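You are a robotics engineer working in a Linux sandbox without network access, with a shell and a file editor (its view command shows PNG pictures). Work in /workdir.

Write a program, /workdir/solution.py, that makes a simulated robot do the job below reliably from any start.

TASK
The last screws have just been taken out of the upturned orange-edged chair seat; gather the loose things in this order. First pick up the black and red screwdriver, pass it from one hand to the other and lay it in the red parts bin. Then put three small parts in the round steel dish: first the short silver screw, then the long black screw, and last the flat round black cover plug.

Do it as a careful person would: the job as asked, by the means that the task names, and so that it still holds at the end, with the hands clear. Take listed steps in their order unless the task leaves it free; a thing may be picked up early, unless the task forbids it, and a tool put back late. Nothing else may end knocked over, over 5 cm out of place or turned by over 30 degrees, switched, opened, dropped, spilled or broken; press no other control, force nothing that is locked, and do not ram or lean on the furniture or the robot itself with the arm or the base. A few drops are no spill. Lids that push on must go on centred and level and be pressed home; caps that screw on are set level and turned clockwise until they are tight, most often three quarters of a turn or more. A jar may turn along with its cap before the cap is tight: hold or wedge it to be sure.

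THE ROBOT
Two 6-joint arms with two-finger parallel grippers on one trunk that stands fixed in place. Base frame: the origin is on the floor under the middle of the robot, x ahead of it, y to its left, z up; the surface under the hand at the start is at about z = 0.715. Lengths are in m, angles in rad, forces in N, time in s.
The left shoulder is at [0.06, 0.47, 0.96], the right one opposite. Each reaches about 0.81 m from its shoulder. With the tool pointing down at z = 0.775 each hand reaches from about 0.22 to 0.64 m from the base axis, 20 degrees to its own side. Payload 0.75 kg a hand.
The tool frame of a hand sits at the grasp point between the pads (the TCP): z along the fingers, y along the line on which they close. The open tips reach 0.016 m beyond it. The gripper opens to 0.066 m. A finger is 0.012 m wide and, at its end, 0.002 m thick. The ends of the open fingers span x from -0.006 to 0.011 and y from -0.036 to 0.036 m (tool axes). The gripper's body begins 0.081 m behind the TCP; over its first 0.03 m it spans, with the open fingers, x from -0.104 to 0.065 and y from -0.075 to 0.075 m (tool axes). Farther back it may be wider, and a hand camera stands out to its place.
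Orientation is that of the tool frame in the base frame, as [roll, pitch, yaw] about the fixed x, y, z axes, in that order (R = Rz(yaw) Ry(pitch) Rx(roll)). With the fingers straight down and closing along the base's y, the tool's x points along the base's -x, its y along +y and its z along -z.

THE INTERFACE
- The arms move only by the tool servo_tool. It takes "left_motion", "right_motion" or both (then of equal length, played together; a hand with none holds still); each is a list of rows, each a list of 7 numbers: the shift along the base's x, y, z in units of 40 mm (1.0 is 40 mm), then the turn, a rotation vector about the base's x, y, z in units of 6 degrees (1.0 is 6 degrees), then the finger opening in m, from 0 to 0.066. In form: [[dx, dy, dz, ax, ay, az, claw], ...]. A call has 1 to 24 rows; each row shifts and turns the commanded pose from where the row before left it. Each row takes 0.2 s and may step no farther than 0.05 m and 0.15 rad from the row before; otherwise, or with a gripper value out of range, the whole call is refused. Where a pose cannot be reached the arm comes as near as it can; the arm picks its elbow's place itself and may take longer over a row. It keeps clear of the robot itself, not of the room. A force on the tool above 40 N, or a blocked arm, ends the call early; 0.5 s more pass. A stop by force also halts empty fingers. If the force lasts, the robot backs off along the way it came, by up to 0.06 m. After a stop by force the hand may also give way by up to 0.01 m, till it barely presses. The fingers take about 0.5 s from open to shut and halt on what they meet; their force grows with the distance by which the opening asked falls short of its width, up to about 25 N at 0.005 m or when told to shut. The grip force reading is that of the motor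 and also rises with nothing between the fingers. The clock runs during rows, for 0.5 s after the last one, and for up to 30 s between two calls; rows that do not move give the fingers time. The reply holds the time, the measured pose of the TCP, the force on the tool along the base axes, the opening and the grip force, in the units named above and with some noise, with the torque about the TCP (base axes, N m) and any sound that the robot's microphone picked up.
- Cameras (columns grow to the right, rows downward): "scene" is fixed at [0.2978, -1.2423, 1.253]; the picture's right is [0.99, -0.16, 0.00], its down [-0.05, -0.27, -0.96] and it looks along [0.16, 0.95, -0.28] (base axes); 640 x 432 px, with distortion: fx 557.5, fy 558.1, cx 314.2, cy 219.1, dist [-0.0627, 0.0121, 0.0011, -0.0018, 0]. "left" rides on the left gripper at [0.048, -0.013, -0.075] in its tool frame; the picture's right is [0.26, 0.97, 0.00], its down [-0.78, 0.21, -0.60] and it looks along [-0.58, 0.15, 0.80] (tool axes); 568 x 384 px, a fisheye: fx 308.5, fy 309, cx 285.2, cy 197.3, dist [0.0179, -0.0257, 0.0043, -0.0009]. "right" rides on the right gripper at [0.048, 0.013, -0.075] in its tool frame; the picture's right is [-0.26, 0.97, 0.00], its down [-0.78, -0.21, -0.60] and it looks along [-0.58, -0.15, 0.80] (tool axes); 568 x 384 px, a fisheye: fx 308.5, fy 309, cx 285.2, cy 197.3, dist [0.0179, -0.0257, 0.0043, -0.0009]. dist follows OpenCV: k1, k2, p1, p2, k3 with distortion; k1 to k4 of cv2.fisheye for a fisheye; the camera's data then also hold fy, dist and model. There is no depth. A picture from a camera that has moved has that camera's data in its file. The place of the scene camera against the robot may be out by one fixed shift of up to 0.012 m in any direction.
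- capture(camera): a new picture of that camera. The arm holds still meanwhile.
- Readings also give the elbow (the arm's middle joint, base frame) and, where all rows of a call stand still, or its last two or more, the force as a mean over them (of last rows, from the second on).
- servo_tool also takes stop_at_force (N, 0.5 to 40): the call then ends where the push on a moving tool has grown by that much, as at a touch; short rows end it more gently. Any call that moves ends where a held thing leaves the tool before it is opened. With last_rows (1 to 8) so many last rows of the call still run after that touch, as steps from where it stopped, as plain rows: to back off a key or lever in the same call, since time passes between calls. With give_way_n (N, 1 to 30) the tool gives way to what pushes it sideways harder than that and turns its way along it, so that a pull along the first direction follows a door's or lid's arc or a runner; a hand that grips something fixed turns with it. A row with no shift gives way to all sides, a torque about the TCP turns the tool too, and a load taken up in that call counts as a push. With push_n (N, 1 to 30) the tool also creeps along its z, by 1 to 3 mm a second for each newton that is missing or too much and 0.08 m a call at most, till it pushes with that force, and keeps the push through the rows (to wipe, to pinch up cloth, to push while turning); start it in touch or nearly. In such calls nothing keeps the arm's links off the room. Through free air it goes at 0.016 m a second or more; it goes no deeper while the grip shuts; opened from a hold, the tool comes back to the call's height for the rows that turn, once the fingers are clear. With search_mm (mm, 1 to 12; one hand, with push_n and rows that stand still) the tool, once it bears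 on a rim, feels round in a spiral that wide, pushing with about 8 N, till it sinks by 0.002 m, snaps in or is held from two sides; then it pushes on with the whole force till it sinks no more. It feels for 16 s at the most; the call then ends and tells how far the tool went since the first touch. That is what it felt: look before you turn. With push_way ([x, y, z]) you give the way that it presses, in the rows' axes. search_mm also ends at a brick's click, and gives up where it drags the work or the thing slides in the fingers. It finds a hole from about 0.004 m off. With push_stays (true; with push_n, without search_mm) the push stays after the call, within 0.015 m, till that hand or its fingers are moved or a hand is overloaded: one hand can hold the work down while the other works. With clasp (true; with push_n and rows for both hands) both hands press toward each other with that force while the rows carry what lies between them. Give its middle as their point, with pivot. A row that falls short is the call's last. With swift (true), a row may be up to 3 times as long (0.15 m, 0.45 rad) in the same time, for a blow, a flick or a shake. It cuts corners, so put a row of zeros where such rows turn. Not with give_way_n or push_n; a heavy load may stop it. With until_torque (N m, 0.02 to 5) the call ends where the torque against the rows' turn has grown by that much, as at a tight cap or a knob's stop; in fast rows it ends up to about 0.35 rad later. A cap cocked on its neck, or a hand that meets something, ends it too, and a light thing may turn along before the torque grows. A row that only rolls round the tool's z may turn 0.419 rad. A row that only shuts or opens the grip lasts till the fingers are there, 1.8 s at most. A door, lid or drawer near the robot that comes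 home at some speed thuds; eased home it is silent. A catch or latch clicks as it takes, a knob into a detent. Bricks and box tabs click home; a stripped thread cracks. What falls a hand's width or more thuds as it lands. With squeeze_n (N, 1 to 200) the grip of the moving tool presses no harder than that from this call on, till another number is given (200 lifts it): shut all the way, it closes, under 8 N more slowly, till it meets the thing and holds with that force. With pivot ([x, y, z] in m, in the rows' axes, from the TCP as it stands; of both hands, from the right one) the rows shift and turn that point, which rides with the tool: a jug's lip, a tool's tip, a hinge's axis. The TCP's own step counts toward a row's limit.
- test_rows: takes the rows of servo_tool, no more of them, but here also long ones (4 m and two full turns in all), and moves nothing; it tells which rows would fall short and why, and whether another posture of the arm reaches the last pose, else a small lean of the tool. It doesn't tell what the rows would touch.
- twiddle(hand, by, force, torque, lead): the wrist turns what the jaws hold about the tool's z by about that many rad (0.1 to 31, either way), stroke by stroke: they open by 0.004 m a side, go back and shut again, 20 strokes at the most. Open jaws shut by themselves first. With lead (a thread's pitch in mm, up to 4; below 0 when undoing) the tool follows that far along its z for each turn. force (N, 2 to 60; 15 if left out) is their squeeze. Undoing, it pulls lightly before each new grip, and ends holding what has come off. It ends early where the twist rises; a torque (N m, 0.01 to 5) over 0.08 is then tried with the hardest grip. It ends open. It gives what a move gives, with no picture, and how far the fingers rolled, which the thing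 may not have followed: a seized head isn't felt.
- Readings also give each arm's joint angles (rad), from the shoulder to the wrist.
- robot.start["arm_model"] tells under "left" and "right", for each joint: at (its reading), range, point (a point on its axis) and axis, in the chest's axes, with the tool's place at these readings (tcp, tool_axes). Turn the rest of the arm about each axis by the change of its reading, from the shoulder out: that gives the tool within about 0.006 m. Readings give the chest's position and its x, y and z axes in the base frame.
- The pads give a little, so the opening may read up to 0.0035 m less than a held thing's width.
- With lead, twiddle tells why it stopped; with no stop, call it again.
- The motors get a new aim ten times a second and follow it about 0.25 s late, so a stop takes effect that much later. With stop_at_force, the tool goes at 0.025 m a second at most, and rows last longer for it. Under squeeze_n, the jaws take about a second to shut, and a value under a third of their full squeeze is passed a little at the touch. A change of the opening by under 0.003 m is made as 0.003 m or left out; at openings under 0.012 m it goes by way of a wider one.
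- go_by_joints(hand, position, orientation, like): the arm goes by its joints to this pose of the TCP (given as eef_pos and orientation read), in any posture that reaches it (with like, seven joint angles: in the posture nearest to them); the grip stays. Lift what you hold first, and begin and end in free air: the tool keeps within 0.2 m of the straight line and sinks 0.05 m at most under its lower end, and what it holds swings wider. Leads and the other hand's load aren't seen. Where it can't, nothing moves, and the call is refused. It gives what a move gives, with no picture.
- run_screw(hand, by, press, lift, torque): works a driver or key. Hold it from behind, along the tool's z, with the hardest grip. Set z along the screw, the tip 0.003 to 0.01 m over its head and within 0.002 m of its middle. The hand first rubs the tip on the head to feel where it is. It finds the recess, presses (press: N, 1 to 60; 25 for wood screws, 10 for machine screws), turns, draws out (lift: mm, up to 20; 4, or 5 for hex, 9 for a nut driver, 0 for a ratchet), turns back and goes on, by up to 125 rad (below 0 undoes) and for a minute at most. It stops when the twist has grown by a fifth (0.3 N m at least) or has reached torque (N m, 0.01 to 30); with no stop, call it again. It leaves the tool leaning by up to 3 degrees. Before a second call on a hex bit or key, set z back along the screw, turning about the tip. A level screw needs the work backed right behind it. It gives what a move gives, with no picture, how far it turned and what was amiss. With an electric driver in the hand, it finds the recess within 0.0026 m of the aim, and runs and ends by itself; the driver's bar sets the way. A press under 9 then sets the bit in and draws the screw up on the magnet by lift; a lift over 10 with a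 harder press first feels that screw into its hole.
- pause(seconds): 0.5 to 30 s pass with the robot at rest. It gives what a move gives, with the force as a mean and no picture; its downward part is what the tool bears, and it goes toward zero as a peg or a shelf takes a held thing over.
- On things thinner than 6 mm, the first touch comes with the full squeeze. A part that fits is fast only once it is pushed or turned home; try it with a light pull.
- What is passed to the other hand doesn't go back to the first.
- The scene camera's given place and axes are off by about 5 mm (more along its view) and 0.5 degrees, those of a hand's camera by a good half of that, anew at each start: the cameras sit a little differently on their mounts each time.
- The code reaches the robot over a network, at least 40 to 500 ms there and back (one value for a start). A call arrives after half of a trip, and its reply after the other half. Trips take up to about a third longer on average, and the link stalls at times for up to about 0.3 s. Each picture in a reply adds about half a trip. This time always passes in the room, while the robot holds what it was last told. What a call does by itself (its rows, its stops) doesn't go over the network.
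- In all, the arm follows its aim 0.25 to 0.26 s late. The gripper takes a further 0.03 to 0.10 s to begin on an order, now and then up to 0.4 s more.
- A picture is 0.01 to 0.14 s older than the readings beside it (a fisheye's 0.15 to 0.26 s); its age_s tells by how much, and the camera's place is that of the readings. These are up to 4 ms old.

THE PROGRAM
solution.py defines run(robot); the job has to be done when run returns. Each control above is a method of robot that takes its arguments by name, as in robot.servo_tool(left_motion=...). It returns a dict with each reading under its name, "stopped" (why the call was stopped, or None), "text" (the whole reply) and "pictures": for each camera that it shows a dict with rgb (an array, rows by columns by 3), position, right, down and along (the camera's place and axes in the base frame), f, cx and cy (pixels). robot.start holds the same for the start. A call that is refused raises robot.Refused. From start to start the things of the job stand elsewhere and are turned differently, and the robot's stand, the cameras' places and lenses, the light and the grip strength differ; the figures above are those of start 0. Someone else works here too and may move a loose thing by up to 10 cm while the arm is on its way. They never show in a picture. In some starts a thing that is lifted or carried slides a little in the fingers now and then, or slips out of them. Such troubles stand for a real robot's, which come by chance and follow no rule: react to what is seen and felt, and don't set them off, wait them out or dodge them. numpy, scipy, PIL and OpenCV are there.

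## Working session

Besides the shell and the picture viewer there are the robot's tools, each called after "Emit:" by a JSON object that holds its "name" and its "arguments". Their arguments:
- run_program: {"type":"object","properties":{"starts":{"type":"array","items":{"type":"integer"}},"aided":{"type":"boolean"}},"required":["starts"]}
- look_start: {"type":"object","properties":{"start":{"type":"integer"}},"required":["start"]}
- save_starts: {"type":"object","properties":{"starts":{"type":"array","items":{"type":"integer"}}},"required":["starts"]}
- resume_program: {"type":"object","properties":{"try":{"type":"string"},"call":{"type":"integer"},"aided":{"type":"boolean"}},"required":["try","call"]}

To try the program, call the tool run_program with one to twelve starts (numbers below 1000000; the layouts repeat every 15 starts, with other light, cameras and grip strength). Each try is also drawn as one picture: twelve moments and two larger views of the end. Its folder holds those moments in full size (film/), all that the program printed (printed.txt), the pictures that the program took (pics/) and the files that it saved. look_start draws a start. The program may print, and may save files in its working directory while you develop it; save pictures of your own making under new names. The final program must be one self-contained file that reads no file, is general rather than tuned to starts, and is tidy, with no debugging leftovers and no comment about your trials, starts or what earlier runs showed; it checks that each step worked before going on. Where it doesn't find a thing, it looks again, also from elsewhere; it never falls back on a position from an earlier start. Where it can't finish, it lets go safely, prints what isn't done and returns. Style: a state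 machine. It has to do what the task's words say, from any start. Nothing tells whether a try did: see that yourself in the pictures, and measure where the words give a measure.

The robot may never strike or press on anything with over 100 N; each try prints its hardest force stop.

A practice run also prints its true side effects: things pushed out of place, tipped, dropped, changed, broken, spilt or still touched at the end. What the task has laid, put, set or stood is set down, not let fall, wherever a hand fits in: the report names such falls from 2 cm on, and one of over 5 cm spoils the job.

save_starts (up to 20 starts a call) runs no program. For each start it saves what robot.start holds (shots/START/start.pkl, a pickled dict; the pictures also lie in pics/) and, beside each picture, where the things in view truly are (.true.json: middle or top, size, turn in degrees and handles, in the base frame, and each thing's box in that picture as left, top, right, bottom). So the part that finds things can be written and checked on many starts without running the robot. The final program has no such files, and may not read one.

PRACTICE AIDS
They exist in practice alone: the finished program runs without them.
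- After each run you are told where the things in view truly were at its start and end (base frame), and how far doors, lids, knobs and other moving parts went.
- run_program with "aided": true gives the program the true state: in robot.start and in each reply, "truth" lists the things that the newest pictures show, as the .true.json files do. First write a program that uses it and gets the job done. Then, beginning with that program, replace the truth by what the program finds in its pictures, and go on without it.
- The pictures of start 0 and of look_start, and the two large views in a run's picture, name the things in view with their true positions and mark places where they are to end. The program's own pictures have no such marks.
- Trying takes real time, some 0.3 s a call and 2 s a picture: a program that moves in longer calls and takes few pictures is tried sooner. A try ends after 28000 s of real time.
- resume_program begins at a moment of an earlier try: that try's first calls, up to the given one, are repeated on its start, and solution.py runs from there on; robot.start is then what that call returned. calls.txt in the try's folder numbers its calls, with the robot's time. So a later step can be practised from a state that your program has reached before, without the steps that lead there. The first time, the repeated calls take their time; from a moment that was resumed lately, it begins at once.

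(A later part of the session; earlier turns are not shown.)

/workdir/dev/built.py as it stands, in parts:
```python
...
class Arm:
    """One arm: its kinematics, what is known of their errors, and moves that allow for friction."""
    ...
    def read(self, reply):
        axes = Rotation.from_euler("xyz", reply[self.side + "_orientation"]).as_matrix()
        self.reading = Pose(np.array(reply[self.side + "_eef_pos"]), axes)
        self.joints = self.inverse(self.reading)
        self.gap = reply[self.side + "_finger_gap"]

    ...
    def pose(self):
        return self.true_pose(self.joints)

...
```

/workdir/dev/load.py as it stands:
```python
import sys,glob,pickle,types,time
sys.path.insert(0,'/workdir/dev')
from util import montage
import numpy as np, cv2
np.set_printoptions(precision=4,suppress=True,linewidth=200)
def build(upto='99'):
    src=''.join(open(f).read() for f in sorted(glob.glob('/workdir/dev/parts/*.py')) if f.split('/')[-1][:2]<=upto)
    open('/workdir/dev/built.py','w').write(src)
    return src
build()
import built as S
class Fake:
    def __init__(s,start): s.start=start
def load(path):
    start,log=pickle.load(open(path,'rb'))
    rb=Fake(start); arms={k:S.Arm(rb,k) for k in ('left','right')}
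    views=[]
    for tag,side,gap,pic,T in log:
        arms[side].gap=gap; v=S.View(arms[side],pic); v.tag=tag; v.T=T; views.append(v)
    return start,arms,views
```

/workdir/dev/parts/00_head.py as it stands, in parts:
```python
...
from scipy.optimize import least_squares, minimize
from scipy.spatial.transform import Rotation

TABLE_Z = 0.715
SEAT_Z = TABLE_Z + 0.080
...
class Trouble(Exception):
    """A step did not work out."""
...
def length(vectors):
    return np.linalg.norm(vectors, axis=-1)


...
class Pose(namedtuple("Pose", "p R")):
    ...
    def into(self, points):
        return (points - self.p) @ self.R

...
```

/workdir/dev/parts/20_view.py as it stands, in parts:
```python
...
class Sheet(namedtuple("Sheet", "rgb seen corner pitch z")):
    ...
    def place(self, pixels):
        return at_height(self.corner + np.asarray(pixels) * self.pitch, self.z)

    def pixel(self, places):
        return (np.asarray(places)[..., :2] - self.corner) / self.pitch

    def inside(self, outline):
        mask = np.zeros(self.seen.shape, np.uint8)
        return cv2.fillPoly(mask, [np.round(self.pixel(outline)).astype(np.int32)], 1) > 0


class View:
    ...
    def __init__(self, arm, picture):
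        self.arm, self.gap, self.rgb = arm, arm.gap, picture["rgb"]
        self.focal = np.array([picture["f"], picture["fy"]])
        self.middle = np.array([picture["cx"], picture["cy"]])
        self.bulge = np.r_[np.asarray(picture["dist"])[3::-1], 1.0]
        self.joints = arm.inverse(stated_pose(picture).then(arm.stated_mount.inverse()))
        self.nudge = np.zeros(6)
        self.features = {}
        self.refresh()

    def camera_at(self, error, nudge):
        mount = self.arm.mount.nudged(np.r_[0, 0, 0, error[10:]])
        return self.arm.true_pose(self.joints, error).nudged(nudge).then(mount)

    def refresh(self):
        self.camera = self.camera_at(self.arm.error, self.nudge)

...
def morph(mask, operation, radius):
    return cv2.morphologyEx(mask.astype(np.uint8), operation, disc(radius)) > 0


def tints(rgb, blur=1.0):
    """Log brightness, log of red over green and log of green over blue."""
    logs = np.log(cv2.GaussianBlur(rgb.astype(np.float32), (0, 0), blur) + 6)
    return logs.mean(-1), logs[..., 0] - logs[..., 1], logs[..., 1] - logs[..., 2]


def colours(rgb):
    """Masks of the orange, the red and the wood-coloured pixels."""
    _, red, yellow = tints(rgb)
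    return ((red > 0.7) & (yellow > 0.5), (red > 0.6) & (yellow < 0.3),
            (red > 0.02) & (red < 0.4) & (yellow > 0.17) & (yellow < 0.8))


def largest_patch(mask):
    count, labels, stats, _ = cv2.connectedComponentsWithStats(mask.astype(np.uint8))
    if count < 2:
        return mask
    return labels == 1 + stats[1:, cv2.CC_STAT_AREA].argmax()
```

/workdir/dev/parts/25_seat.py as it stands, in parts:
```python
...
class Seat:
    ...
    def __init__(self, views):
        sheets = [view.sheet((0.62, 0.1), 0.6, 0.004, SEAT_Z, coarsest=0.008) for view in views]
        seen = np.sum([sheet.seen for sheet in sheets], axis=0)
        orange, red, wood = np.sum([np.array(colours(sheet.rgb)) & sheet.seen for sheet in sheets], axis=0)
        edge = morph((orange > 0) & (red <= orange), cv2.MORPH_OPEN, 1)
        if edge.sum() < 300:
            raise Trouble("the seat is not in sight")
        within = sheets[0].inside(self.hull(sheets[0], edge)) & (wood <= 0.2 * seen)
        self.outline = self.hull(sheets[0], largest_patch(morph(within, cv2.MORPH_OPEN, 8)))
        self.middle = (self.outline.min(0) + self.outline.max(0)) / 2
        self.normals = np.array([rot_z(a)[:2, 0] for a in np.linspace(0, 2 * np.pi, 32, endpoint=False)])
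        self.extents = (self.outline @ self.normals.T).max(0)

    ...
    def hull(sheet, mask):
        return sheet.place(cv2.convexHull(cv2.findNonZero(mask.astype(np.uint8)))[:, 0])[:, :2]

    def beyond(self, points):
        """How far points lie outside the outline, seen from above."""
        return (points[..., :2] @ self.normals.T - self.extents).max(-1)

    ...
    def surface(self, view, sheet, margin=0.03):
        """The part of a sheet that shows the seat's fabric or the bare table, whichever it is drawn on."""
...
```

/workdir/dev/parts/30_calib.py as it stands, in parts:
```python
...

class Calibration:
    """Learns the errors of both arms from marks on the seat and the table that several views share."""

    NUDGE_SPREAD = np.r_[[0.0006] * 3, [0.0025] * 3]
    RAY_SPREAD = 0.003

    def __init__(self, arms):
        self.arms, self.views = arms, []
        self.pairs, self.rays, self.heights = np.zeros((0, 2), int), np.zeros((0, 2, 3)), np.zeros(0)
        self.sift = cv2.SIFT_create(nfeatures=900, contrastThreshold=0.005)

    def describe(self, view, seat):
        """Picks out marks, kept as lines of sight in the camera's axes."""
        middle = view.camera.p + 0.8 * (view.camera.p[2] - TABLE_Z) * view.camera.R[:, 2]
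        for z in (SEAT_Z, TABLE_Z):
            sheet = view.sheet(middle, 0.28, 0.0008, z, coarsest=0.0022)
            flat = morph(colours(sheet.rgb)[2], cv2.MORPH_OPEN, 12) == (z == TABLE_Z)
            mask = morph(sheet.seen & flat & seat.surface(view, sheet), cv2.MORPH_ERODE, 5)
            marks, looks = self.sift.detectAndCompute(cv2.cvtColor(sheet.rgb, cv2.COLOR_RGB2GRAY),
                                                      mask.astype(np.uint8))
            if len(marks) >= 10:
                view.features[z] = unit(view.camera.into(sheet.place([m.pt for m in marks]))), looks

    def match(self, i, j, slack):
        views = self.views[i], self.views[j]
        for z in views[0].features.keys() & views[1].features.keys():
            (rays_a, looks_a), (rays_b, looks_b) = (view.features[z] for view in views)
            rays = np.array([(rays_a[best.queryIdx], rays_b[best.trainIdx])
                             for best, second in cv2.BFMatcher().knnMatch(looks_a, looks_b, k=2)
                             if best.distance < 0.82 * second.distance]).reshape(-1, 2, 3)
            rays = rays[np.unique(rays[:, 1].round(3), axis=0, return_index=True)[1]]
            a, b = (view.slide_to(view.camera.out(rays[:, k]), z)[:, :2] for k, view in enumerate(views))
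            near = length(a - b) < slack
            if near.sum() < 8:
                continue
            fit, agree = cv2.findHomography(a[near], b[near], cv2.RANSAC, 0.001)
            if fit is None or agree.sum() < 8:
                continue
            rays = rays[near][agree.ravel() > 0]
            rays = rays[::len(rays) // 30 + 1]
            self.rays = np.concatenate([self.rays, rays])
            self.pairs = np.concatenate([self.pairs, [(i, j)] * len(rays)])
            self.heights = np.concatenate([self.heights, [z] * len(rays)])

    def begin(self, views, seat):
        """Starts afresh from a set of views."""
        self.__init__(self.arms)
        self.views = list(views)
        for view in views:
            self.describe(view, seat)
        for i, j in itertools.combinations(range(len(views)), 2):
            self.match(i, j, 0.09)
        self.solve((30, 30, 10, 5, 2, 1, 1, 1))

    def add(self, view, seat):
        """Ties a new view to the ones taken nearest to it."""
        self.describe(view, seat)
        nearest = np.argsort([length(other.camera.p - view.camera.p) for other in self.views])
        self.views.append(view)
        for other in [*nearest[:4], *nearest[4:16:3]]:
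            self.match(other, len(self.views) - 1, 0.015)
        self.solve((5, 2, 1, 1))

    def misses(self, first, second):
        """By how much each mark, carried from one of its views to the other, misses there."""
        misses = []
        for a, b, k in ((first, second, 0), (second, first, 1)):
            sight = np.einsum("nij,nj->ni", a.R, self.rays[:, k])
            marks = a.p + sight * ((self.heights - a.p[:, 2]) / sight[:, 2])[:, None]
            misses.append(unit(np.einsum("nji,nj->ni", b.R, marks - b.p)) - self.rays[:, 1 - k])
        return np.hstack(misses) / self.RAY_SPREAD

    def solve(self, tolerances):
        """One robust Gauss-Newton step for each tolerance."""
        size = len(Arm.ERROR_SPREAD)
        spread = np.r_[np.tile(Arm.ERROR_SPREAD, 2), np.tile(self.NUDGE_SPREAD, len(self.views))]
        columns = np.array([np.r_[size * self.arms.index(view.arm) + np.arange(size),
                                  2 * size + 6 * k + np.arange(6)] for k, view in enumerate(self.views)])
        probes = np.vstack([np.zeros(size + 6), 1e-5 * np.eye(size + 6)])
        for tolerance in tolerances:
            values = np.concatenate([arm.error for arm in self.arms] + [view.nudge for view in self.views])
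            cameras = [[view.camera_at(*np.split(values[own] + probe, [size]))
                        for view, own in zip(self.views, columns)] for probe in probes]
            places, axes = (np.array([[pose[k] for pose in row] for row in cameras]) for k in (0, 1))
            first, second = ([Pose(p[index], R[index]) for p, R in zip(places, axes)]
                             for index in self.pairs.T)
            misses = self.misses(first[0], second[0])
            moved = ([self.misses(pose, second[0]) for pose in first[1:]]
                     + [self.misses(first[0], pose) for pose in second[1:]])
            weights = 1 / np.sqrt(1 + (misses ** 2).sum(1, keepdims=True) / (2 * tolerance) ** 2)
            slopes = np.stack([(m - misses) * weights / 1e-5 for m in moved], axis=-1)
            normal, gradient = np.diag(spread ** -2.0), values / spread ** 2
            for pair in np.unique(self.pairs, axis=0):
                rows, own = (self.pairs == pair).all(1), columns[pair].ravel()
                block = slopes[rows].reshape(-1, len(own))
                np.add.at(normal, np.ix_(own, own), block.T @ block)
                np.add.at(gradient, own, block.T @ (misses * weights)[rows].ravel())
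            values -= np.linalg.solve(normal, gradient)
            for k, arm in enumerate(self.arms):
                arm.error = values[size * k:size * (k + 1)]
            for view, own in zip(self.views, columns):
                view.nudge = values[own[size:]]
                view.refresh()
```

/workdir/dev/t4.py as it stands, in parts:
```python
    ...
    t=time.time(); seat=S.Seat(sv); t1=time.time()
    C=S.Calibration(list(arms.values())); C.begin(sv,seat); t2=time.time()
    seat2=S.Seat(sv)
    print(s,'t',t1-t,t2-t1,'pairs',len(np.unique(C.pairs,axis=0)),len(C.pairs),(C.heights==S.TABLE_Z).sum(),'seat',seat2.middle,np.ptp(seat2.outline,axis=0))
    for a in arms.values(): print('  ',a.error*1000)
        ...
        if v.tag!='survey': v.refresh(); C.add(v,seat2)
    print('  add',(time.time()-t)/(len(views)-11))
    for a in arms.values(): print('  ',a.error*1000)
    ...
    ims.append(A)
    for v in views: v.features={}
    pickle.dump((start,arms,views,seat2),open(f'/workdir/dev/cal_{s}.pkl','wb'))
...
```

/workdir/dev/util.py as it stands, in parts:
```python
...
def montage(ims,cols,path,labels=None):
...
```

View /workdir/dev/m.png

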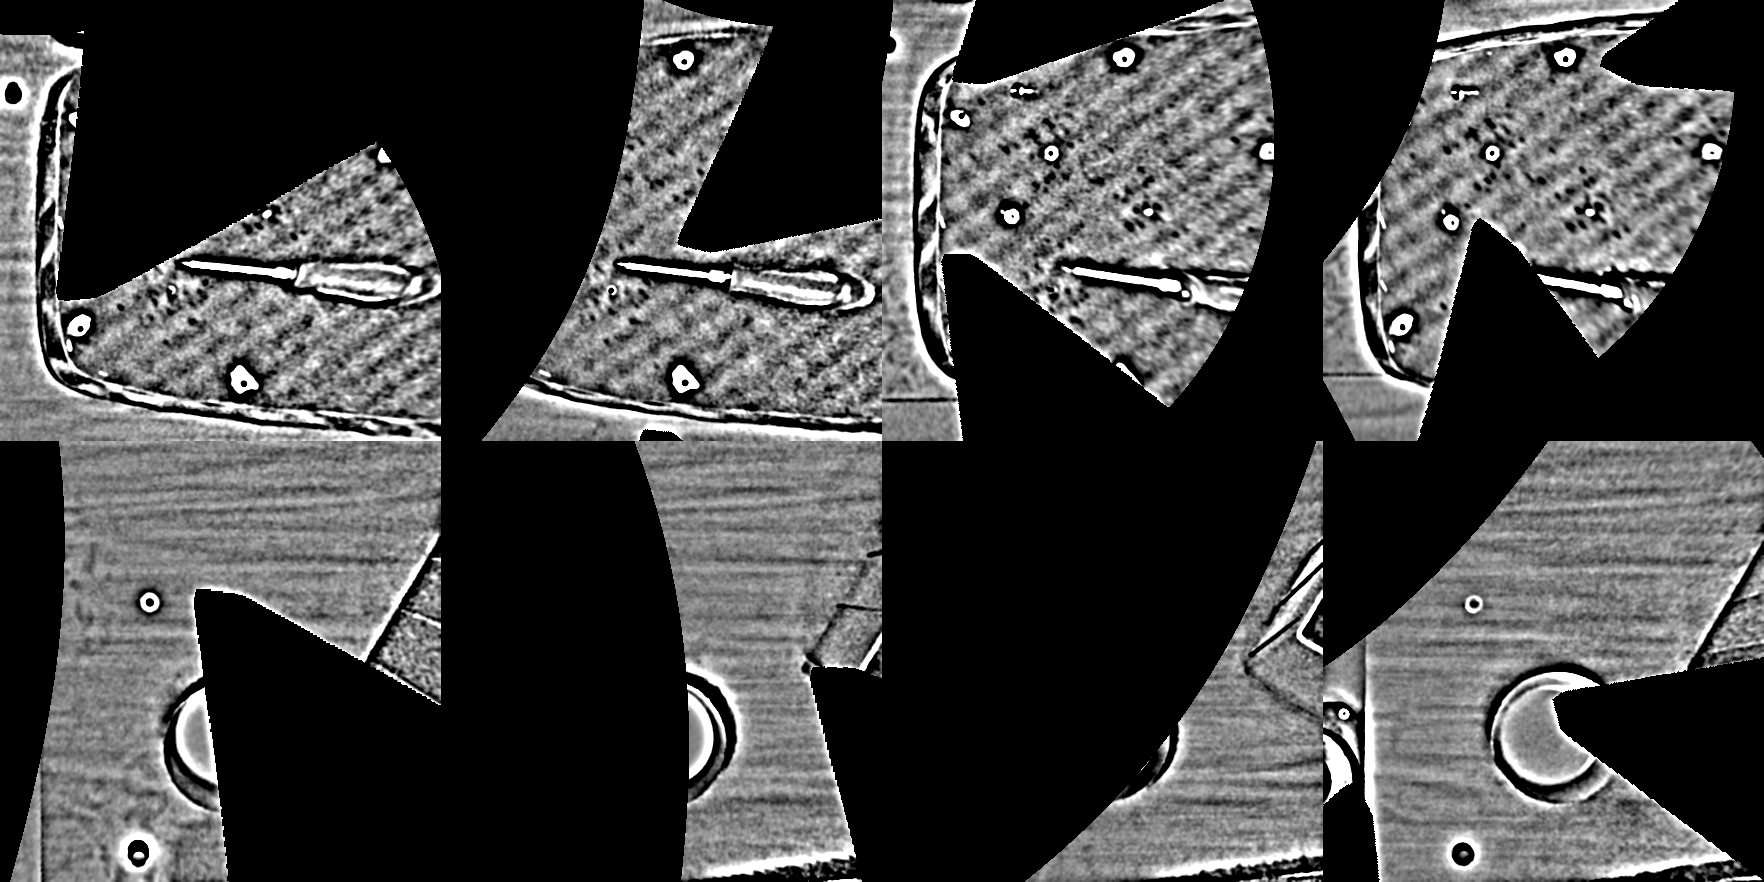

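```bash
cd /workdir/dev && python - <<'EOF'
p='/workdir/dev/parts/30_calib.py'; s=open(p).read()
i=s.index('class Calibration')
s=s[:i]+'''class Calibration:
    """Learns the errors of both arms from patches of the seat and the table that several views share."""

    NUDGE_SPREAD = np.r_[[0.0006] * 3, [0.0025] * 3]
    PATCH = 18

    def __init__(self, arms, views, seat):
        self.arms, self.views = arms, list(views)
        for pitch, slack, tolerances in ((0.0018, 0.08, (40, 20, 10, 5, 3, 2)), (0.0015, 0.03, (10, 5, 2, 1)),
                                         (0.0011, 0.008, (3, 1, 1))):
            self.matches = []
            for view in views:
                self.describe(view, seat, pitch)
            for pair in itertools.combinations(range(len(views)), 2):
                self.match(pair, slack)
            self.solve(tolerances)

    def add(self, view, seat):
        """Ties a new view to the ones taken before."""
        self.describe(view, seat, 0.0011)
        nearest = np.argsort([length(other.camera.p - view.camera.p) for other in self.views])
        self.views.append(view)
        for other in [*nearest[:5], *nearest[5:20:3]]:
            self.match((len(self.views) - 1, other), 0.008)
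        self.solve((3, 1, 1))

    @staticmethod
    def describe(view, seat, pitch):
        """Keeps the fine pattern of each plane, as drawn with the present idea of the camera's pose."""
        middle = view.camera.p + 0.8 * (view.camera.p[2] - TABLE_Z) * view.camera.R[:, 2]
        for z in (SEAT_Z, TABLE_Z):
            sheet = view.sheet(np.round(middle / pitch) * pitch, pitch * 240, pitch, z, coarsest=2.4 * pitch)
            flat = morph(morph(colours(sheet.rgb)[2], cv2.MORPH_OPEN, 0.015 / pitch), cv2.MORPH_CLOSE, 2)
            mask = sheet.seen & (flat == (z == TABLE_Z)) & seat.surface(view, sheet)
            weight, light = mask.astype(np.float32), tints(sheet.rgb)[0]
            mean, share = (cv2.GaussianBlur(image, (0, 0), 5) for image in (light * weight, weight))
            pattern = np.tanh((light - mean / (share + 1e-6)) / 0.08) * weight
            view.patterns[z] = sheet._replace(rgb=pattern, seen=mask), view.camera

    def match(self, pair, slack):
        half = self.PATCH
        for z in (SEAT_Z, TABLE_Z):
            (first, camera_a), (second, camera_b) = (self.views[k].patterns[z] for k in pair)
            shift = np.c_[np.eye(2), np.round(first.pixel(second.corner))]
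            other, seen = (cv2.warpAffine(image.astype(np.float32), shift, image.shape) for image in second[:2])
            shared = cv2.blur(seen * first.seen, (2 * half, 2 * half), borderType=cv2.BORDER_CONSTANT) > 0.85
            spots = np.argwhere(shared[::half + 6, ::half + 6])[:, ::-1] * (half + 6.0)
            reach = int(slack / first.pitch)
            for spot in spots[::len(spots) // 60 + 1]:
                scores = cv2.matchTemplate(cv2.getRectSubPix(other, (2 * (half + reach) + 1,) * 2, tuple(spot)),
                                           cv2.getRectSubPix(first.rgb, (2 * half + 1,) * 2, tuple(spot)),
                                           cv2.TM_CCOEFF_NORMED)
                _, best, _, (column, row) = cv2.minMaxLoc(scores)
                if not (0.4 < best < 0.999 and 0 < row < 2 * reach and 0 < column < 2 * reach):
                    continue
                peak = scores[row - 1:row + 2, column - 1:column + 2]
                slope = np.array([peak[1, 2] - peak[1, 0], peak[2, 1] - peak[0, 1]]) / 2
                mixed = (peak[0, 2] + peak[2, 0] - peak[0, 0] - peak[2, 2]) / 4
                bend = np.array([[3 * best - peak[1].sum(), mixed], [mixed, 3 * best - peak[:, 1].sum()]])
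                if np.linalg.eigvalsh(bend)[0] < 0.001:
                    continue
                found = spot + [column - reach, row - reach] + np.linalg.solve(bend, slope)
                sureness = np.linalg.cholesky(bend).T * 6 * best / np.sqrt(1.2 - best) / first.pitch
                self.matches.append((pair, (camera_a.into(first.place(spot)), camera_b.into(first.place(found))),
                                     z, sureness))

    def solve(self, tolerances):
        """One robust Gauss-Newton step for each tolerance."""
        if len(self.matches) < 30:
            raise Trouble("the views have too little in common")
        pairs, rays, heights, sureness = map(np.array, zip(*self.matches))
        size = len(Arm.ERROR_SPREAD)
        spread = np.r_[np.tile(Arm.ERROR_SPREAD, 2), np.tile(self.NUDGE_SPREAD, len(self.views))]
        columns = np.array([np.r_[size * self.arms.index(view.arm) + np.arange(size),
                                  2 * size + 6 * k + np.arange(6)] for k, view in enumerate(self.views)])

        def marks(values):
            cameras = [view.camera_at(*np.split(own, [size])) for view, own in zip(self.views, values)]
            places, axes = (np.array(part)[pairs] for part in zip(*cameras))
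            sight = np.einsum("nkij,nkj->nki", axes, rays)
            spots = places + sight * ((heights[:, None] - places[..., 2]) / sight[..., 2])[..., None]
            return np.einsum("nij,nkj->nik", sureness, spots[..., :2]) * [1, -1]

        for tolerance in tolerances:
            values = np.concatenate([arm.error for arm in self.arms] + [view.nudge for view in self.views])
            now = marks(values[columns])
            weights = 1 / (1 + (now.sum(2) ** 2).sum(1) / (3 * tolerance) ** 2)
            slopes = np.stack([marks(values[columns] + probe) - now for probe in 1e-5 * np.eye(size + 6)], axis=-1)
            slopes = csr_matrix(((slopes * weights[:, None, None, None]).ravel() / 1e-5,
                                 np.repeat(columns[pairs], 2, axis=0).ravel(),
                                 np.arange(2 * len(pairs) + 1) * 2 * (size + 6)), (2 * len(pairs), len(values)))
            values -= np.linalg.solve((slopes.T @ slopes).toarray() + np.diag(spread ** -2.0),
                                      slopes.T @ (now.sum(2) * weights[:, None]).ravel() + values / spread ** 2)
            for k, arm in enumerate(self.arms):
                arm.error = values[size * k:size * (k + 1)]
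            for view, own in zip(self.views, columns):
                view.nudge = values[own[size:]]
                view.refresh()
        self.dbg=(pairs,heights,length(now.sum(2)))
'''
open(p,'w').write(s)
p='/workdir/dev/parts/00_head.py'; s=open(p).read()
s=s.replace('from scipy.spatial','from scipy.sparse import csr_matrix\nfrom scipy.spatial'); open(p,'w').write(s)
p='/workdir/dev/parts/20_view.py'; s=open(p).read()
s=s.replace('self.features','self.patterns'); open(p,'w').write(s)
p='/workdir/dev/parts/25_seat.py'; s=open(p).read()
s=s.replace('''        within = sheets[0].inside(self.hull(sheets[0], edge)) & (wood <= 0.2 * seen)
''','''        table = largest_patch(~sheets[0].inside(self.hull(sheets[0], edge)) | (wood > 0.3 * seen))
''').replace('morph(within,','morph(~table,').replace('coarsest=0.008','coarsest=0.012').replace('''morph((orange > 0) & (red <= orange), cv2.MORPH_OPEN, 1)''','''largest_patch(morph((orange > 0) & (red <= orange), cv2.MORPH_DILATE, 6)) & (orange > 0)''')
open(p,'w').write(s)
p='t4.py'; s=open(p).read()
s=s.replace("C=S.Calibration(list(arms.values())); C.begin(sv,seat);","C=S.Calibration(list(arms.values()),sv,seat);").replace("'pairs',len(np.unique(C.pairs,axis=0)),len(C.pairs),(C.heights==S.TABLE_Z).sum()","st(C)").replace('v.features','v.patterns').replace("print('  add',","print('  add',st(C),np.std([v.nudge for v in views],axis=0)*1000,")
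s=s.replace("ims=[]","""ims=[]
np.set_printoptions(precision=1)
def st(C):
    p,h,m=C.dbg; return 'pairs',len(np.unique(p[m<3],axis=0)),[(int((h==z).sum()),int((m[h==z]<3).sum()),round(float(np.median(m[h==z])),2)) for z in (S.SEAT_Z,S.TABLE_Z)]""").replace("seat2.middle,np.ptp(seat2.outline,axis=0)","1000*(seat2.middle-views[-1].T['chair seat']['centre'][:2]),1000*np.ptp(seat2.outline,axis=0)")
open(p,'w').write(s)
EOF
python t4.py 1 5 6 9 12 3
```

```text
1 t 0.21107935905456543 5.355618238449097 ('pairs', 42, [(509, 461, 0.69), (488, 450, 1.08)]) seat [-18.  -9.] [528. 432.]
   [  -8.7    1.6   -4.1   56.1   15.7 -102.7   -0.1    0.8   -0.9   -2.3    1.2   -2.4    0. ]
   [-10.5   2.6  -2.6  12.6  41.6 -32.5   0.1  -0.8  -0.2  -2.6   0.   -1.9  -0.3]
  add ('pairs', 206, [(2385, 2265, 0.7), (2066, 1937, 1.0)]) [0.2 0.3 0.3 0.7 1.5 0.8] 0.39566134271167575
   [  -8.7    2.3   -3.2   55.3   15.3 -104.2   -0.1    0.2   -0.2   -3.     1.4   -3.2   -0.4]
   [-11.3   2.5   0.3  13.5  37.9 -32.1   0.1  -0.2   0.4  -5.    0.3  -2.1   0. ]
5 t 0.17220091819763184 5.070786952972412 ('pairs', 38, [(812, 754, 0.64), (119, 108, 0.89)]) seat [-8. -3.] [528. 432.]
   [ 20.3   2.4   1.2 -49.2 -10.2  44.9  -0.5  -2.9  -0.7   0.4  -2.6  -1.3  -0.5]
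   [ 14.3   5.1   0.2 -51.5   9.4 -13.2   0.5   2.9  -0.6  -5.7   1.2  -5.3  -1.8]
  add ('pairs', 231, [(3916, 3721, 0.65), (1229, 1125, 1.01)]) [0.4 0.5 0.5 1.8 1.1 1. ] 0.40535999337832135
   [ 21.4   4.    3.2 -50.8 -11.9  44.3  -0.5  -3.3   0.8  -1.8  -1.9  -0.9  -1.4]
   [ 14.    6.    1.  -51.5   7.7  -9.5   0.5   3.3  -0.2  -8.    1.6  -3.8  -4.6]
6 t 0.17580366134643555 5.119211196899414 ('pairs', 39, [(417, 369, 0.81), (551, 518, 0.85)]) seat [-28. -14.] [532. 424.]
   [-5.1 -2.8 -4.7 36.3  5.5  3.2  1.6 -0.1 -1.3 -0.1  1.   0.2 -1. ]
   [ 10.    3.1  -2.3 -37.3  -4.1   3.   -1.6   0.1  -1.   -5.   -0.2  -0.6  -0.8]
  add ('pairs', 171, [(1404, 1313, 0.67), (2059, 1953, 0.91)]) [0.4 0.4 0.4 1.6 1.3 0.9] 0.3743813965055678
   [-2.2  0.9 -2.8 36.   2.3  2.3  2.1 -0.9  0.6 -3.1  1.2 -1.7 -2.2]
   [  8.3   1.6   3.4 -34.1  -8.9   2.7  -2.1   0.9  -0.5  -6.4   3.    0.3  -1.2]
9 t 0.1737060546875 5.360895872116089 ('pairs', 39, [(613, 529, 0.75), (274, 259, 0.75)]) seat [-12.  -1.] [532. 432.]
   [ 13.6   2.7  -1.3 -40.    8.6   2.7  -1.2  -0.7  -0.3   0.8  -1.1   0.4  -1.9]
   [  7.5   1.8  -3.  -23.7  27.1 -16.9   1.2   0.7  -0.6   0.9  -0.6   1.5  -1. ]
  add ('pairs', 222, [(3371, 3101, 0.72), (1230, 1144, 0.91)]) [0.4 0.4 0.6 1.3 1.2 0.9] 0.3970523377259572
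   [ 12.1   6.3  -2.7 -39.3  11.1  -2.4  -1.2  -1.8  -0.1   0.9  -1.6  -3.3  -3.3]
   [  6.4   1.1  -3.1 -25.6  27.1 -16.8   1.2   1.8  -1.1  -1.1  -2.5   2.9  -1.4]
12 t 0.1747419834136963 4.758188724517822 ('pairs', 43, [(657, 627, 0.66), (232, 211, 1.01)]) seat [ -8. -30.] [520. 368.]
   [  3.8  -1.4  -0.3  -9.6 -18.3  -3.6  -3.4   0.3  -0.5  -3.4   0.6  -2.7   0.2]
   [-29.3  -3.6  -2.5  99.3   5.  -50.7   3.4  -0.3   0.2  -8.8  -0.7  -3.5  -0.2]
  add ('pairs', 210, [(2542, 2408, 0.68), (1414, 1302, 0.99)]) [0.3 0.4 0.3 1.7 1.4 0.8] 0.3783083189101446
   [  3.7   3.3  -6.6  -8.9 -13.   -6.6  -3.4  -2.3  -0.8  -7.1   1.3  -4.4   0. ]
   [-32.3  -8.    5.6 100.1  -0.4 -51.8   3.4   2.3  -1.1 -13.3  -0.3  -2.4  -1.9]
3 t 0.17685198783874512 5.012971878051758 ('pairs', 42, [(768, 718, 0.64), (186, 172, 0.98)]) seat [-8. -6.] [532. 432.]
   [-13.3  -2.4   4.8  53.   -5.5   3.5   1.5   0.7  -0.7   3.5  -1.   -2.4  -0.3]
   [  1.4  -2.4   5.3 -11.4 -15.2 -29.5  -1.5  -0.7  -0.6  -4.7   1.5  -0.2  -1. ]
  add ('pairs', 209, [(2860, 2708, 0.66), (1302, 1195, 1.03)]) [0.2 0.3 0.4 1.9 1.6 0.7] 0.37056846845717656
   [-12.2  -3.3   6.8  51.9  -7.3   5.9   1.7  -0.2  -0.3  -2.9  -0.2   0.8  -0.3]
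   [  4.8  -0.1   0.2 -11.7 -10.7 -27.7  -1.7   0.2  -1.7  -6.6   0.7  -0.6  -1.4]
```

View /workdir/dev/m.png

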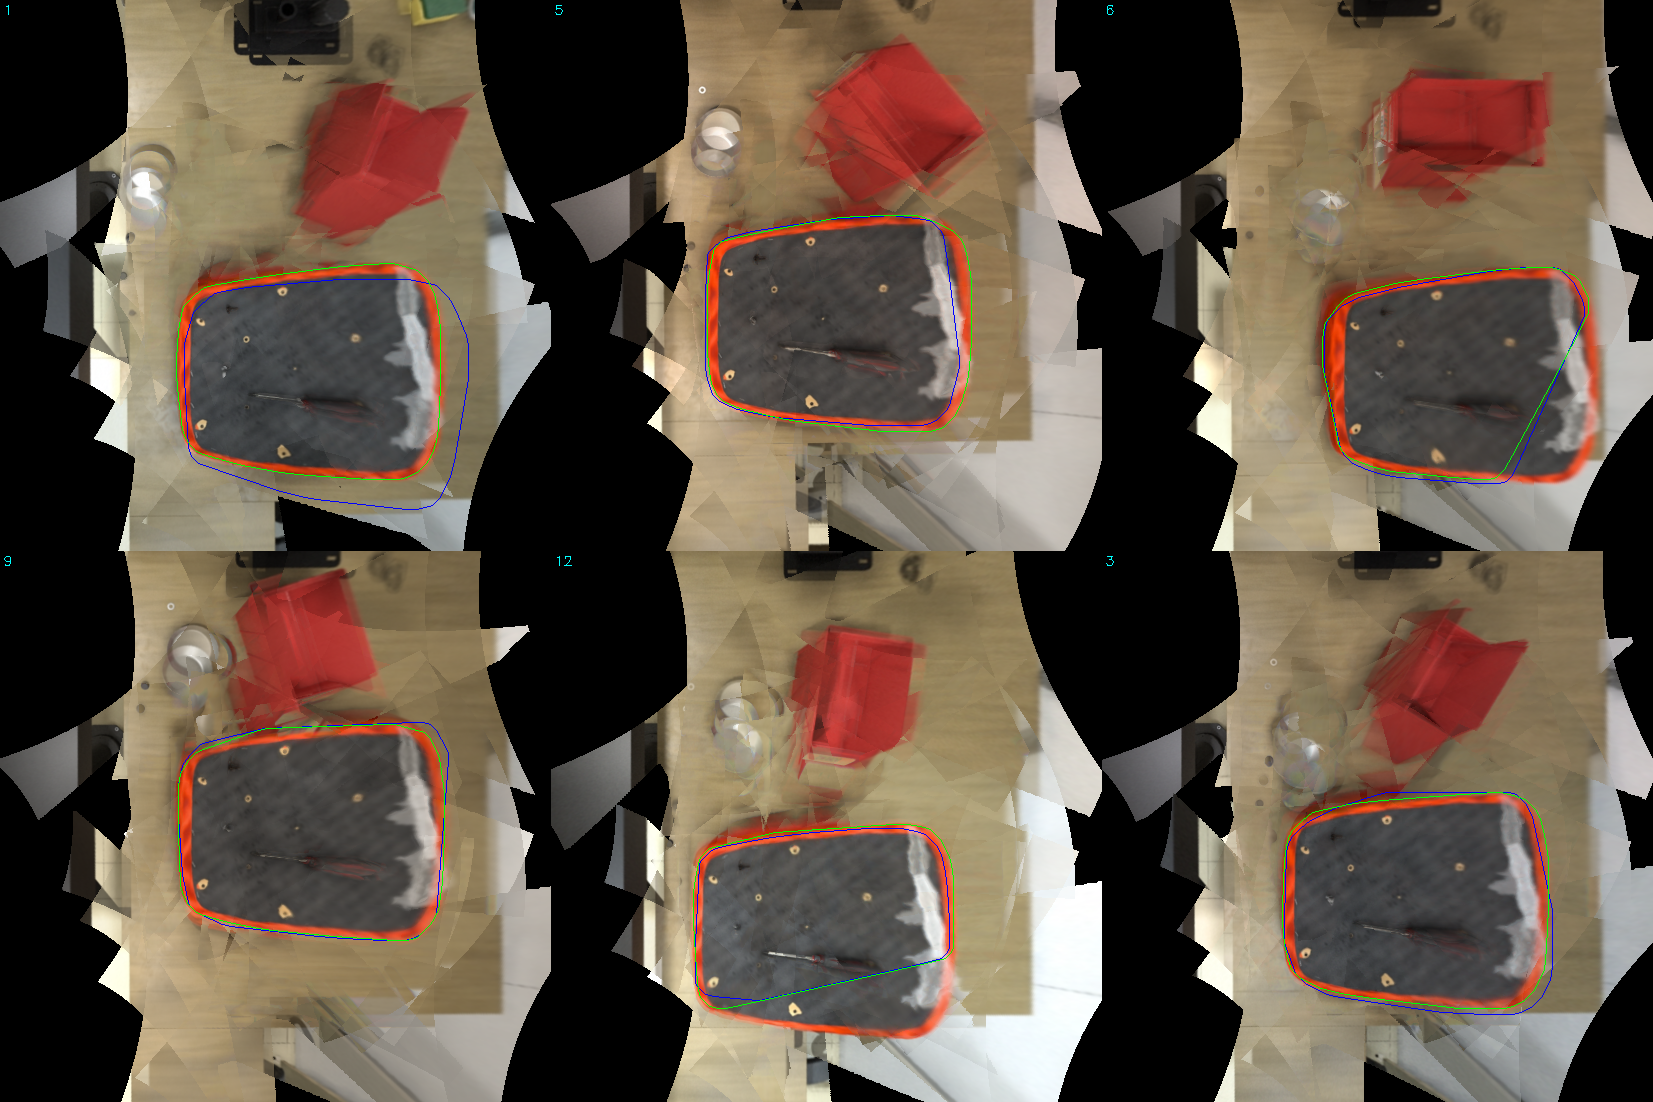

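```bash
cd /workdir/dev && python - <<'EOF'
p='/workdir/dev/parts/30_calib.py'; s=open(p).read()
a=s.index('        def marks(values):'); b=s.index('            slopes = csr_matrix')
s=s[:a]+'''        def marks(values, misses=0.0):
            """Where each view puts its patches; the misses grow with nearness, so that shrinking gains nothing."""
            cameras = [view.camera_at(*np.split(own, [size])) for view, own in zip(self.views, values)]
            places, axes = (np.array(part)[pairs] for part in zip(*cameras))
            sight = np.einsum("nkij,nkj->nki", axes, rays)
            stretch = np.abs((heights[:, None] - places[..., 2]) / sight[..., 2])
            spots = (places + sight * stretch[..., None])[..., :2]
            return np.einsum("nij,nkj->nik", sureness, spots) * [1, -1] - misses * np.log(stretch)[:, None] / 2

        for tolerance in tolerances:
            values = np.concatenate([arm.error for arm in self.arms] + [view.nudge for view in self.views])
            misses = marks(values[columns]).sum(2, keepdims=True)
            weights = 1 / (1 + (misses ** 2).sum((1, 2)) / (3 * tolerance) ** 2)
            slopes = np.stack([marks(values[columns] + probe, misses) for probe in 1e-5 * np.eye(size + 6)],
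                              axis=-1) - marks(values[columns], misses)[..., None]
'''+s[b:]
s=s.replace("(now.sum(2) * weights[:, None])","(misses[..., 0] * weights[:, None])").replace("length(now.sum(2))","length(misses[...,0])")
open(p,'w').write(s)
p='/workdir/dev/parts/20_view.py'; s=open(p).read()
a=s.index('def colours'); b=s.index('def largest_patch')
s=s[:a]+'''Colours = namedtuple("Colours", "orange red wood dark")


def colours(rgb):
    light, red, yellow = tints(rgb)
    return Colours(orange=(red > 0.6) & (yellow > 0.4), red=(red > 0.6) & (yellow < 0.3),
                   wood=(red > 0.02) & (red < 0.4) & (yellow > 0.17) & (yellow < 0.8),
                   dark=(red < 0.17) & (yellow < 0.17) & (light < np.log(140)))


'''+s[b:]
open(p,'w').write(s)
p='/workdir/dev/parts/30_calib.py'; s=open(p).read(); s=s.replace("colours(sheet.rgb)[2]","colours(sheet.rgb).wood"); open(p,'w').write(s)
p='/workdir/dev/parts/25_seat.py'; s=open(p).read()
a=s.index('        sheets = ['); b=s.index('        self.middle')
s=s[:a]+'''        sheets = [view.sheet((0.75, 0.1), 0.56, 0.004, SEAT_Z, coarsest=0.012) for view in views]
        share = Colours(*np.sum([np.array(colours(sheet.rgb)) & sheet.seen for sheet in sheets], axis=0)
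                        / np.maximum(np.sum([sheet.seen for sheet in sheets], axis=0), 1))
        fabric = largest_patch(morph(morph(share.dark > 0.6, cv2.MORPH_CLOSE, 1), cv2.MORPH_OPEN, 5))
        near = cv2.distanceTransform((~fabric).astype(np.uint8), cv2.DIST_L2, 3) * sheets[0].pitch
        edge = (share.orange > 0.3) & (share.wood < 0.2) & (near < 0.1)
        if fabric.sum() < 3000 or edge.sum() < 50:
            raise Trouble("the seat is not in sight")
        hull = cv2.convexHull(cv2.findNonZero((edge | (near < 0.02)).astype(np.uint8)))
        self.outline = sheets[0].place(hull[:, 0])[:, :2]
'''+s[b:]
a=s.index('    @staticmethod'); b=s.index('    def beyond')
s=s[:a]+s[b:]
open(p,'w').write(s)
EOF
python t4.py 1 5 6 9 12 3
```

```text
1 t 0.1761949062347412 4.4955573081970215 ('pairs', 42, [(494, 449, 0.66), (485, 451, 1.07)]) seat [-10.  -7.] [532. 428.]
   [  -9.5    0.2   -2.6   55.8   15.1 -103.    -0.1    1.8   -0.6    0.3    1.3   -2.5   -0.2]
   [-10.9   2.9  -2.3  12.   40.3 -32.5   0.1  -1.8   0.6  -0.5   0.2  -1.6  -0.1]
  add ('pairs', 206, [(2420, 2280, 0.69), (2035, 1894, 1.02)]) [0.2 0.3 0.3 0.7 1.4 0.7] 0.35603242828732445
   [  -9.     1.1   -1.8   55.7   14.4 -105.2   -0.1    3.2    0.1    3.7    1.6   -2.9   -1.1]
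   [-11.8   3.2   1.   13.   37.3 -32.7   0.1  -3.2   1.8   1.6   0.2  -2.2   0.5]
5 t 0.14185810089111328 4.350258827209473 ('pairs', 38, [(822, 751, 0.65), (129, 118, 0.89)]) seat [-6. -3.] [528. 432.]
   [ 19.8   2.3   1.9 -49.2 -10.6  44.7  -0.6  -1.6  -0.1   3.3  -2.7  -0.9  -0.4]
   [ 14.    4.8   1.  -51.4   8.7 -13.7   0.6   1.6  -0.2  -2.9   1.2  -5.1  -1.7]
  add ('pairs', 233, [(3933, 3729, 0.64), (1260, 1158, 1.01)]) [0.4 0.5 0.5 1.7 1.1 1. ] 0.36177531878153485
   [ 21.1   3.9   4.8 -50.2 -13.5  43.4  -0.3  -0.8   1.5   4.   -2.3  -1.   -1.9]
   [ 13.2   6.8   0.7 -51.3   7.5 -10.7   0.3   0.8   0.7  -2.7   1.8  -3.6  -3.8]
6 t 0.13540101051330566 4.26551079750061 ('pairs', 39, [(425, 377, 0.86), (551, 516, 0.84)]) seat [-16. -14.] [544. 416.]
   [-5.1 -2.7 -4.3 36.7  5.   3.1  1.5  0.8 -1.   2.2  0.8  0.3 -0.9]
   [  9.7   3.4  -2.3 -37.1  -4.5   3.   -1.5  -0.8  -0.6  -3.4  -0.2  -0.4  -0.8]
  add ('pairs', 170, [(1469, 1368, 0.67), (2043, 1926, 0.92)]) [0.4 0.4 0.4 1.7 1.3 0.9] 0.30637233787112766
   [-3.   0.4 -2.4 37.   2.4  2.2  1.9  1.1  0.7  1.4  0.9 -1.9 -2.2]
   [  8.5   2.7   2.9 -34.1  -9.3   2.4  -1.9  -1.1   0.5  -2.3   3.1   0.6  -1.3]
9 t 0.13146138191223145 3.9748659133911133 ('pairs', 39, [(614, 530, 0.73), (274, 261, 0.71)]) seat [-10.   3.] [532. 424.]
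   [ 13.7   2.4  -0.9 -39.6   8.7   2.3  -1.   -0.1  -0.3   2.4  -1.2   0.6  -1.9]
   [  6.8   1.1  -1.9 -23.2  26.1 -17.2   1.    0.1  -0.5   2.   -0.2   1.6  -1.1]
  add ('pairs', 223, [(3314, 3053, 0.71), (1280, 1204, 0.9)]) [0.4 0.4 0.6 1.2 1.2 0.9] 0.32363081971804303
   [ 12.2   5.2  -0.9 -39.4   9.6  -2.7  -0.9  -0.    0.1   5.   -1.6  -2.3  -3.5]
   [  5.8   1.6  -2.8 -26.1  25.9 -16.7   0.9   0.   -0.3   2.6  -2.7   3.6  -1.4]
12 t 0.12975597381591797 3.94655179977417 ('pairs', 43, [(745, 709, 0.73), (230, 211, 1.0)]) seat [-4. -0.] [524. 420.]
   [  2.8  -1.7  -0.6  -8.7 -17.5  -5.5  -3.5   1.9  -0.4   0.1   1.3  -2.5  -0.5]
   [-29.5  -3.3  -2.6  99.4   4.8 -50.9   3.5  -1.9   0.8  -5.7  -0.7  -3.1  -0.3]
  add ('pairs', 210, [(2959, 2736, 0.73), (1443, 1325, 1.0)]) [0.3 0.4 0.3 1.8 1.3 0.8] 0.3243664673396519
   [  1.4   1.7  -4.3  -7.9 -14.9  -8.2  -4.    2.   -0.1   1.3   1.8  -4.2  -0.8]
   [-31.   -6.5   5.6 100.4  -0.9 -53.6   4.   -2.    0.7  -4.2  -0.1  -2.   -0.6]
3 t 0.13362860679626465 3.971825122833252 ('pairs', 41, [(770, 721, 0.67), (172, 159, 0.98)]) seat [-4. -4.] [528. 428.]
   [-14.1  -3.6   5.9  52.8  -6.    3.1   1.6   1.8  -0.6   5.2  -1.   -2.2  -0.6]
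   [  1.7  -1.9   5.3 -11.5 -15.5 -29.7  -1.6  -1.8  -0.1  -1.7   1.6  -0.1  -1. ]
  add ('pairs', 205, [(2884, 2732, 0.65), (1143, 1051, 1.01)]) [0.2 0.4 0.4 1.6 1.5 0.8] 0.3164529346284412
   [-12.7  -4.2   7.7  52.7  -7.7   5.2   1.7   1.9  -0.2   2.2  -1.    0.4  -0.5]
   [  4.4  -0.1   1.  -11.4 -11.3 -27.8  -1.7  -1.9  -1.   -1.9   1.1  -0.3  -1.5]
```

View /workdir/dev/m.png

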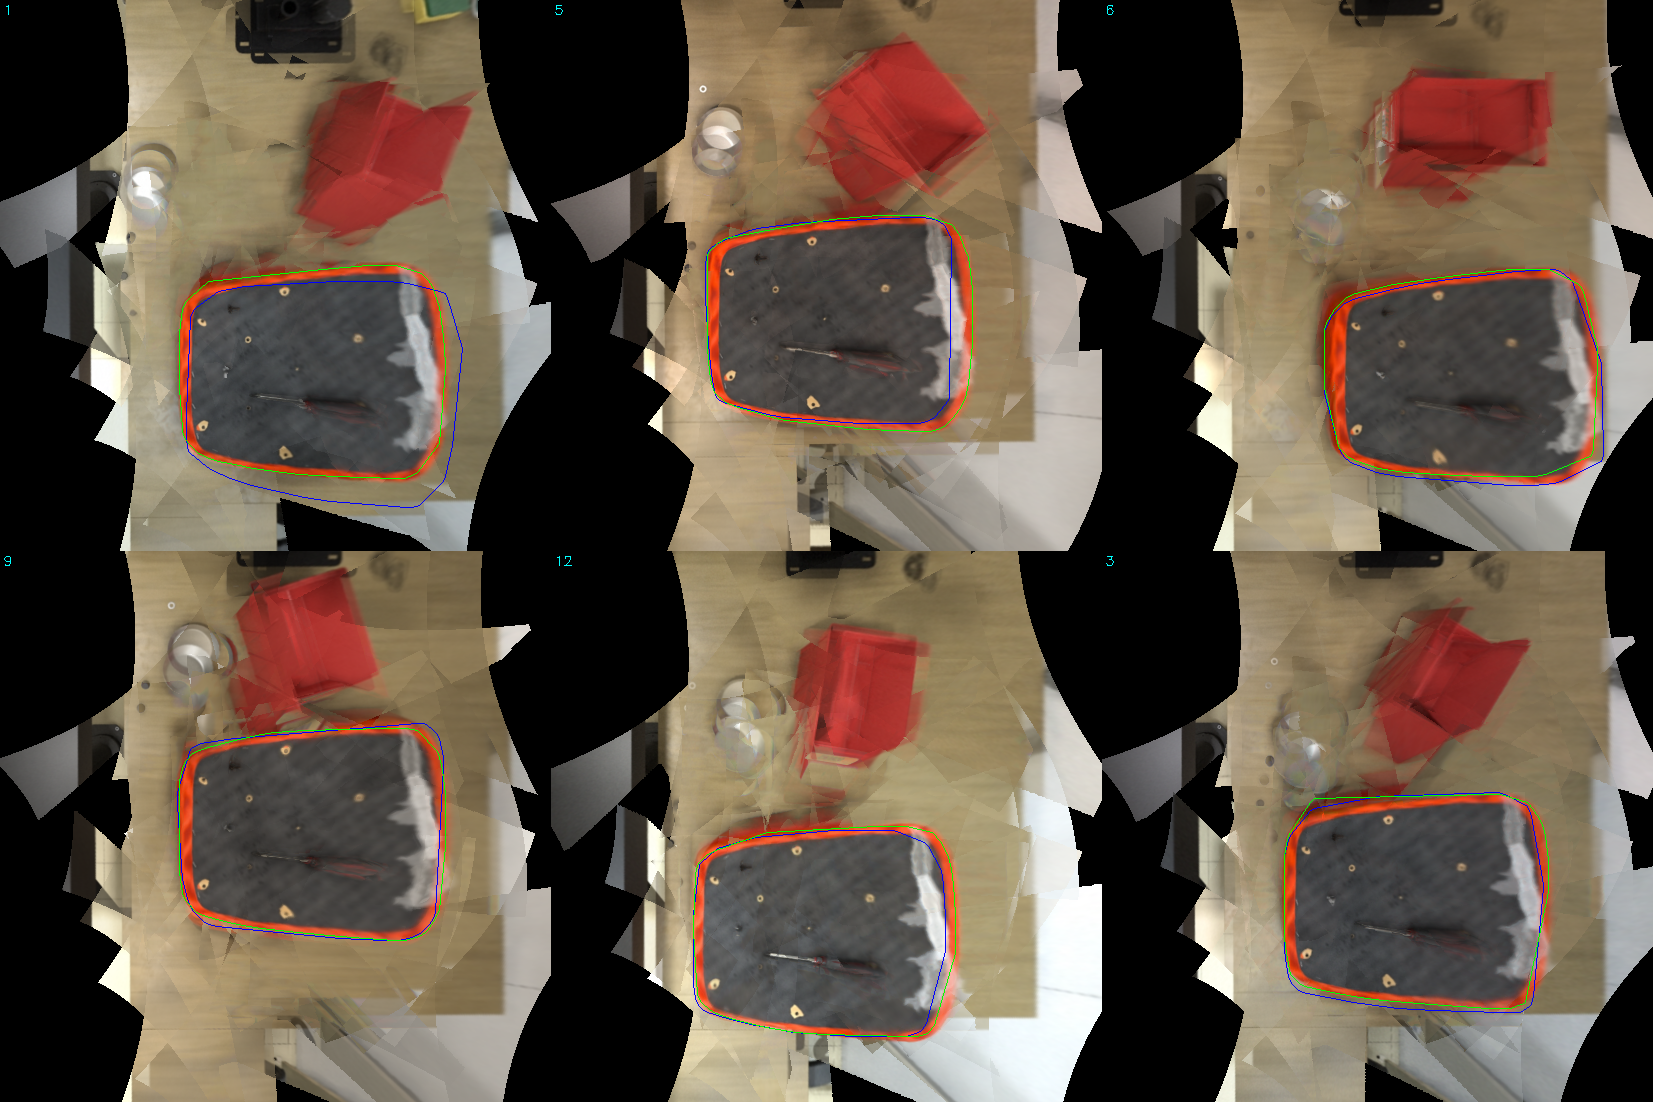

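```bash
cd /workdir/dev && cat > t6.py <<'EOF'
from load import *
ims=[];lab=[]
for name,z in (('short screw',S.SEAT_Z+0.015),('long screw',S.SEAT_Z+0.005),('cover plug',S.TABLE_Z+0.003)):
  for s in (1,5,6,9,12,3):
    start,arms,views,seat=pickle.load(open('/workdir/dev/cal_%s.pkl'%s,'rb'))
    row=[]
    for k,v in enumerate(views):
        c=np.array(views[-1].T[name]['centre'] if name not in v.T else v.T[name]['centre'])
        sh=v.sheet(c,0.025,0.0005,z,0.004)
        if sh.seen[35:65,35:65].all(): row.append((sh.rgb,f'{s}.{k}'))
    row=row[:16]; row+=[(np.zeros((101,101,3),np.uint8),'')]*(16-len(row))
    ims+=[r[0] for r in row]; lab+=[r[1] for r in row]
montage(ims,16,'/workdir/dev/m.png',lab)
EOF
python t6.py
```

```text
(no output)
```

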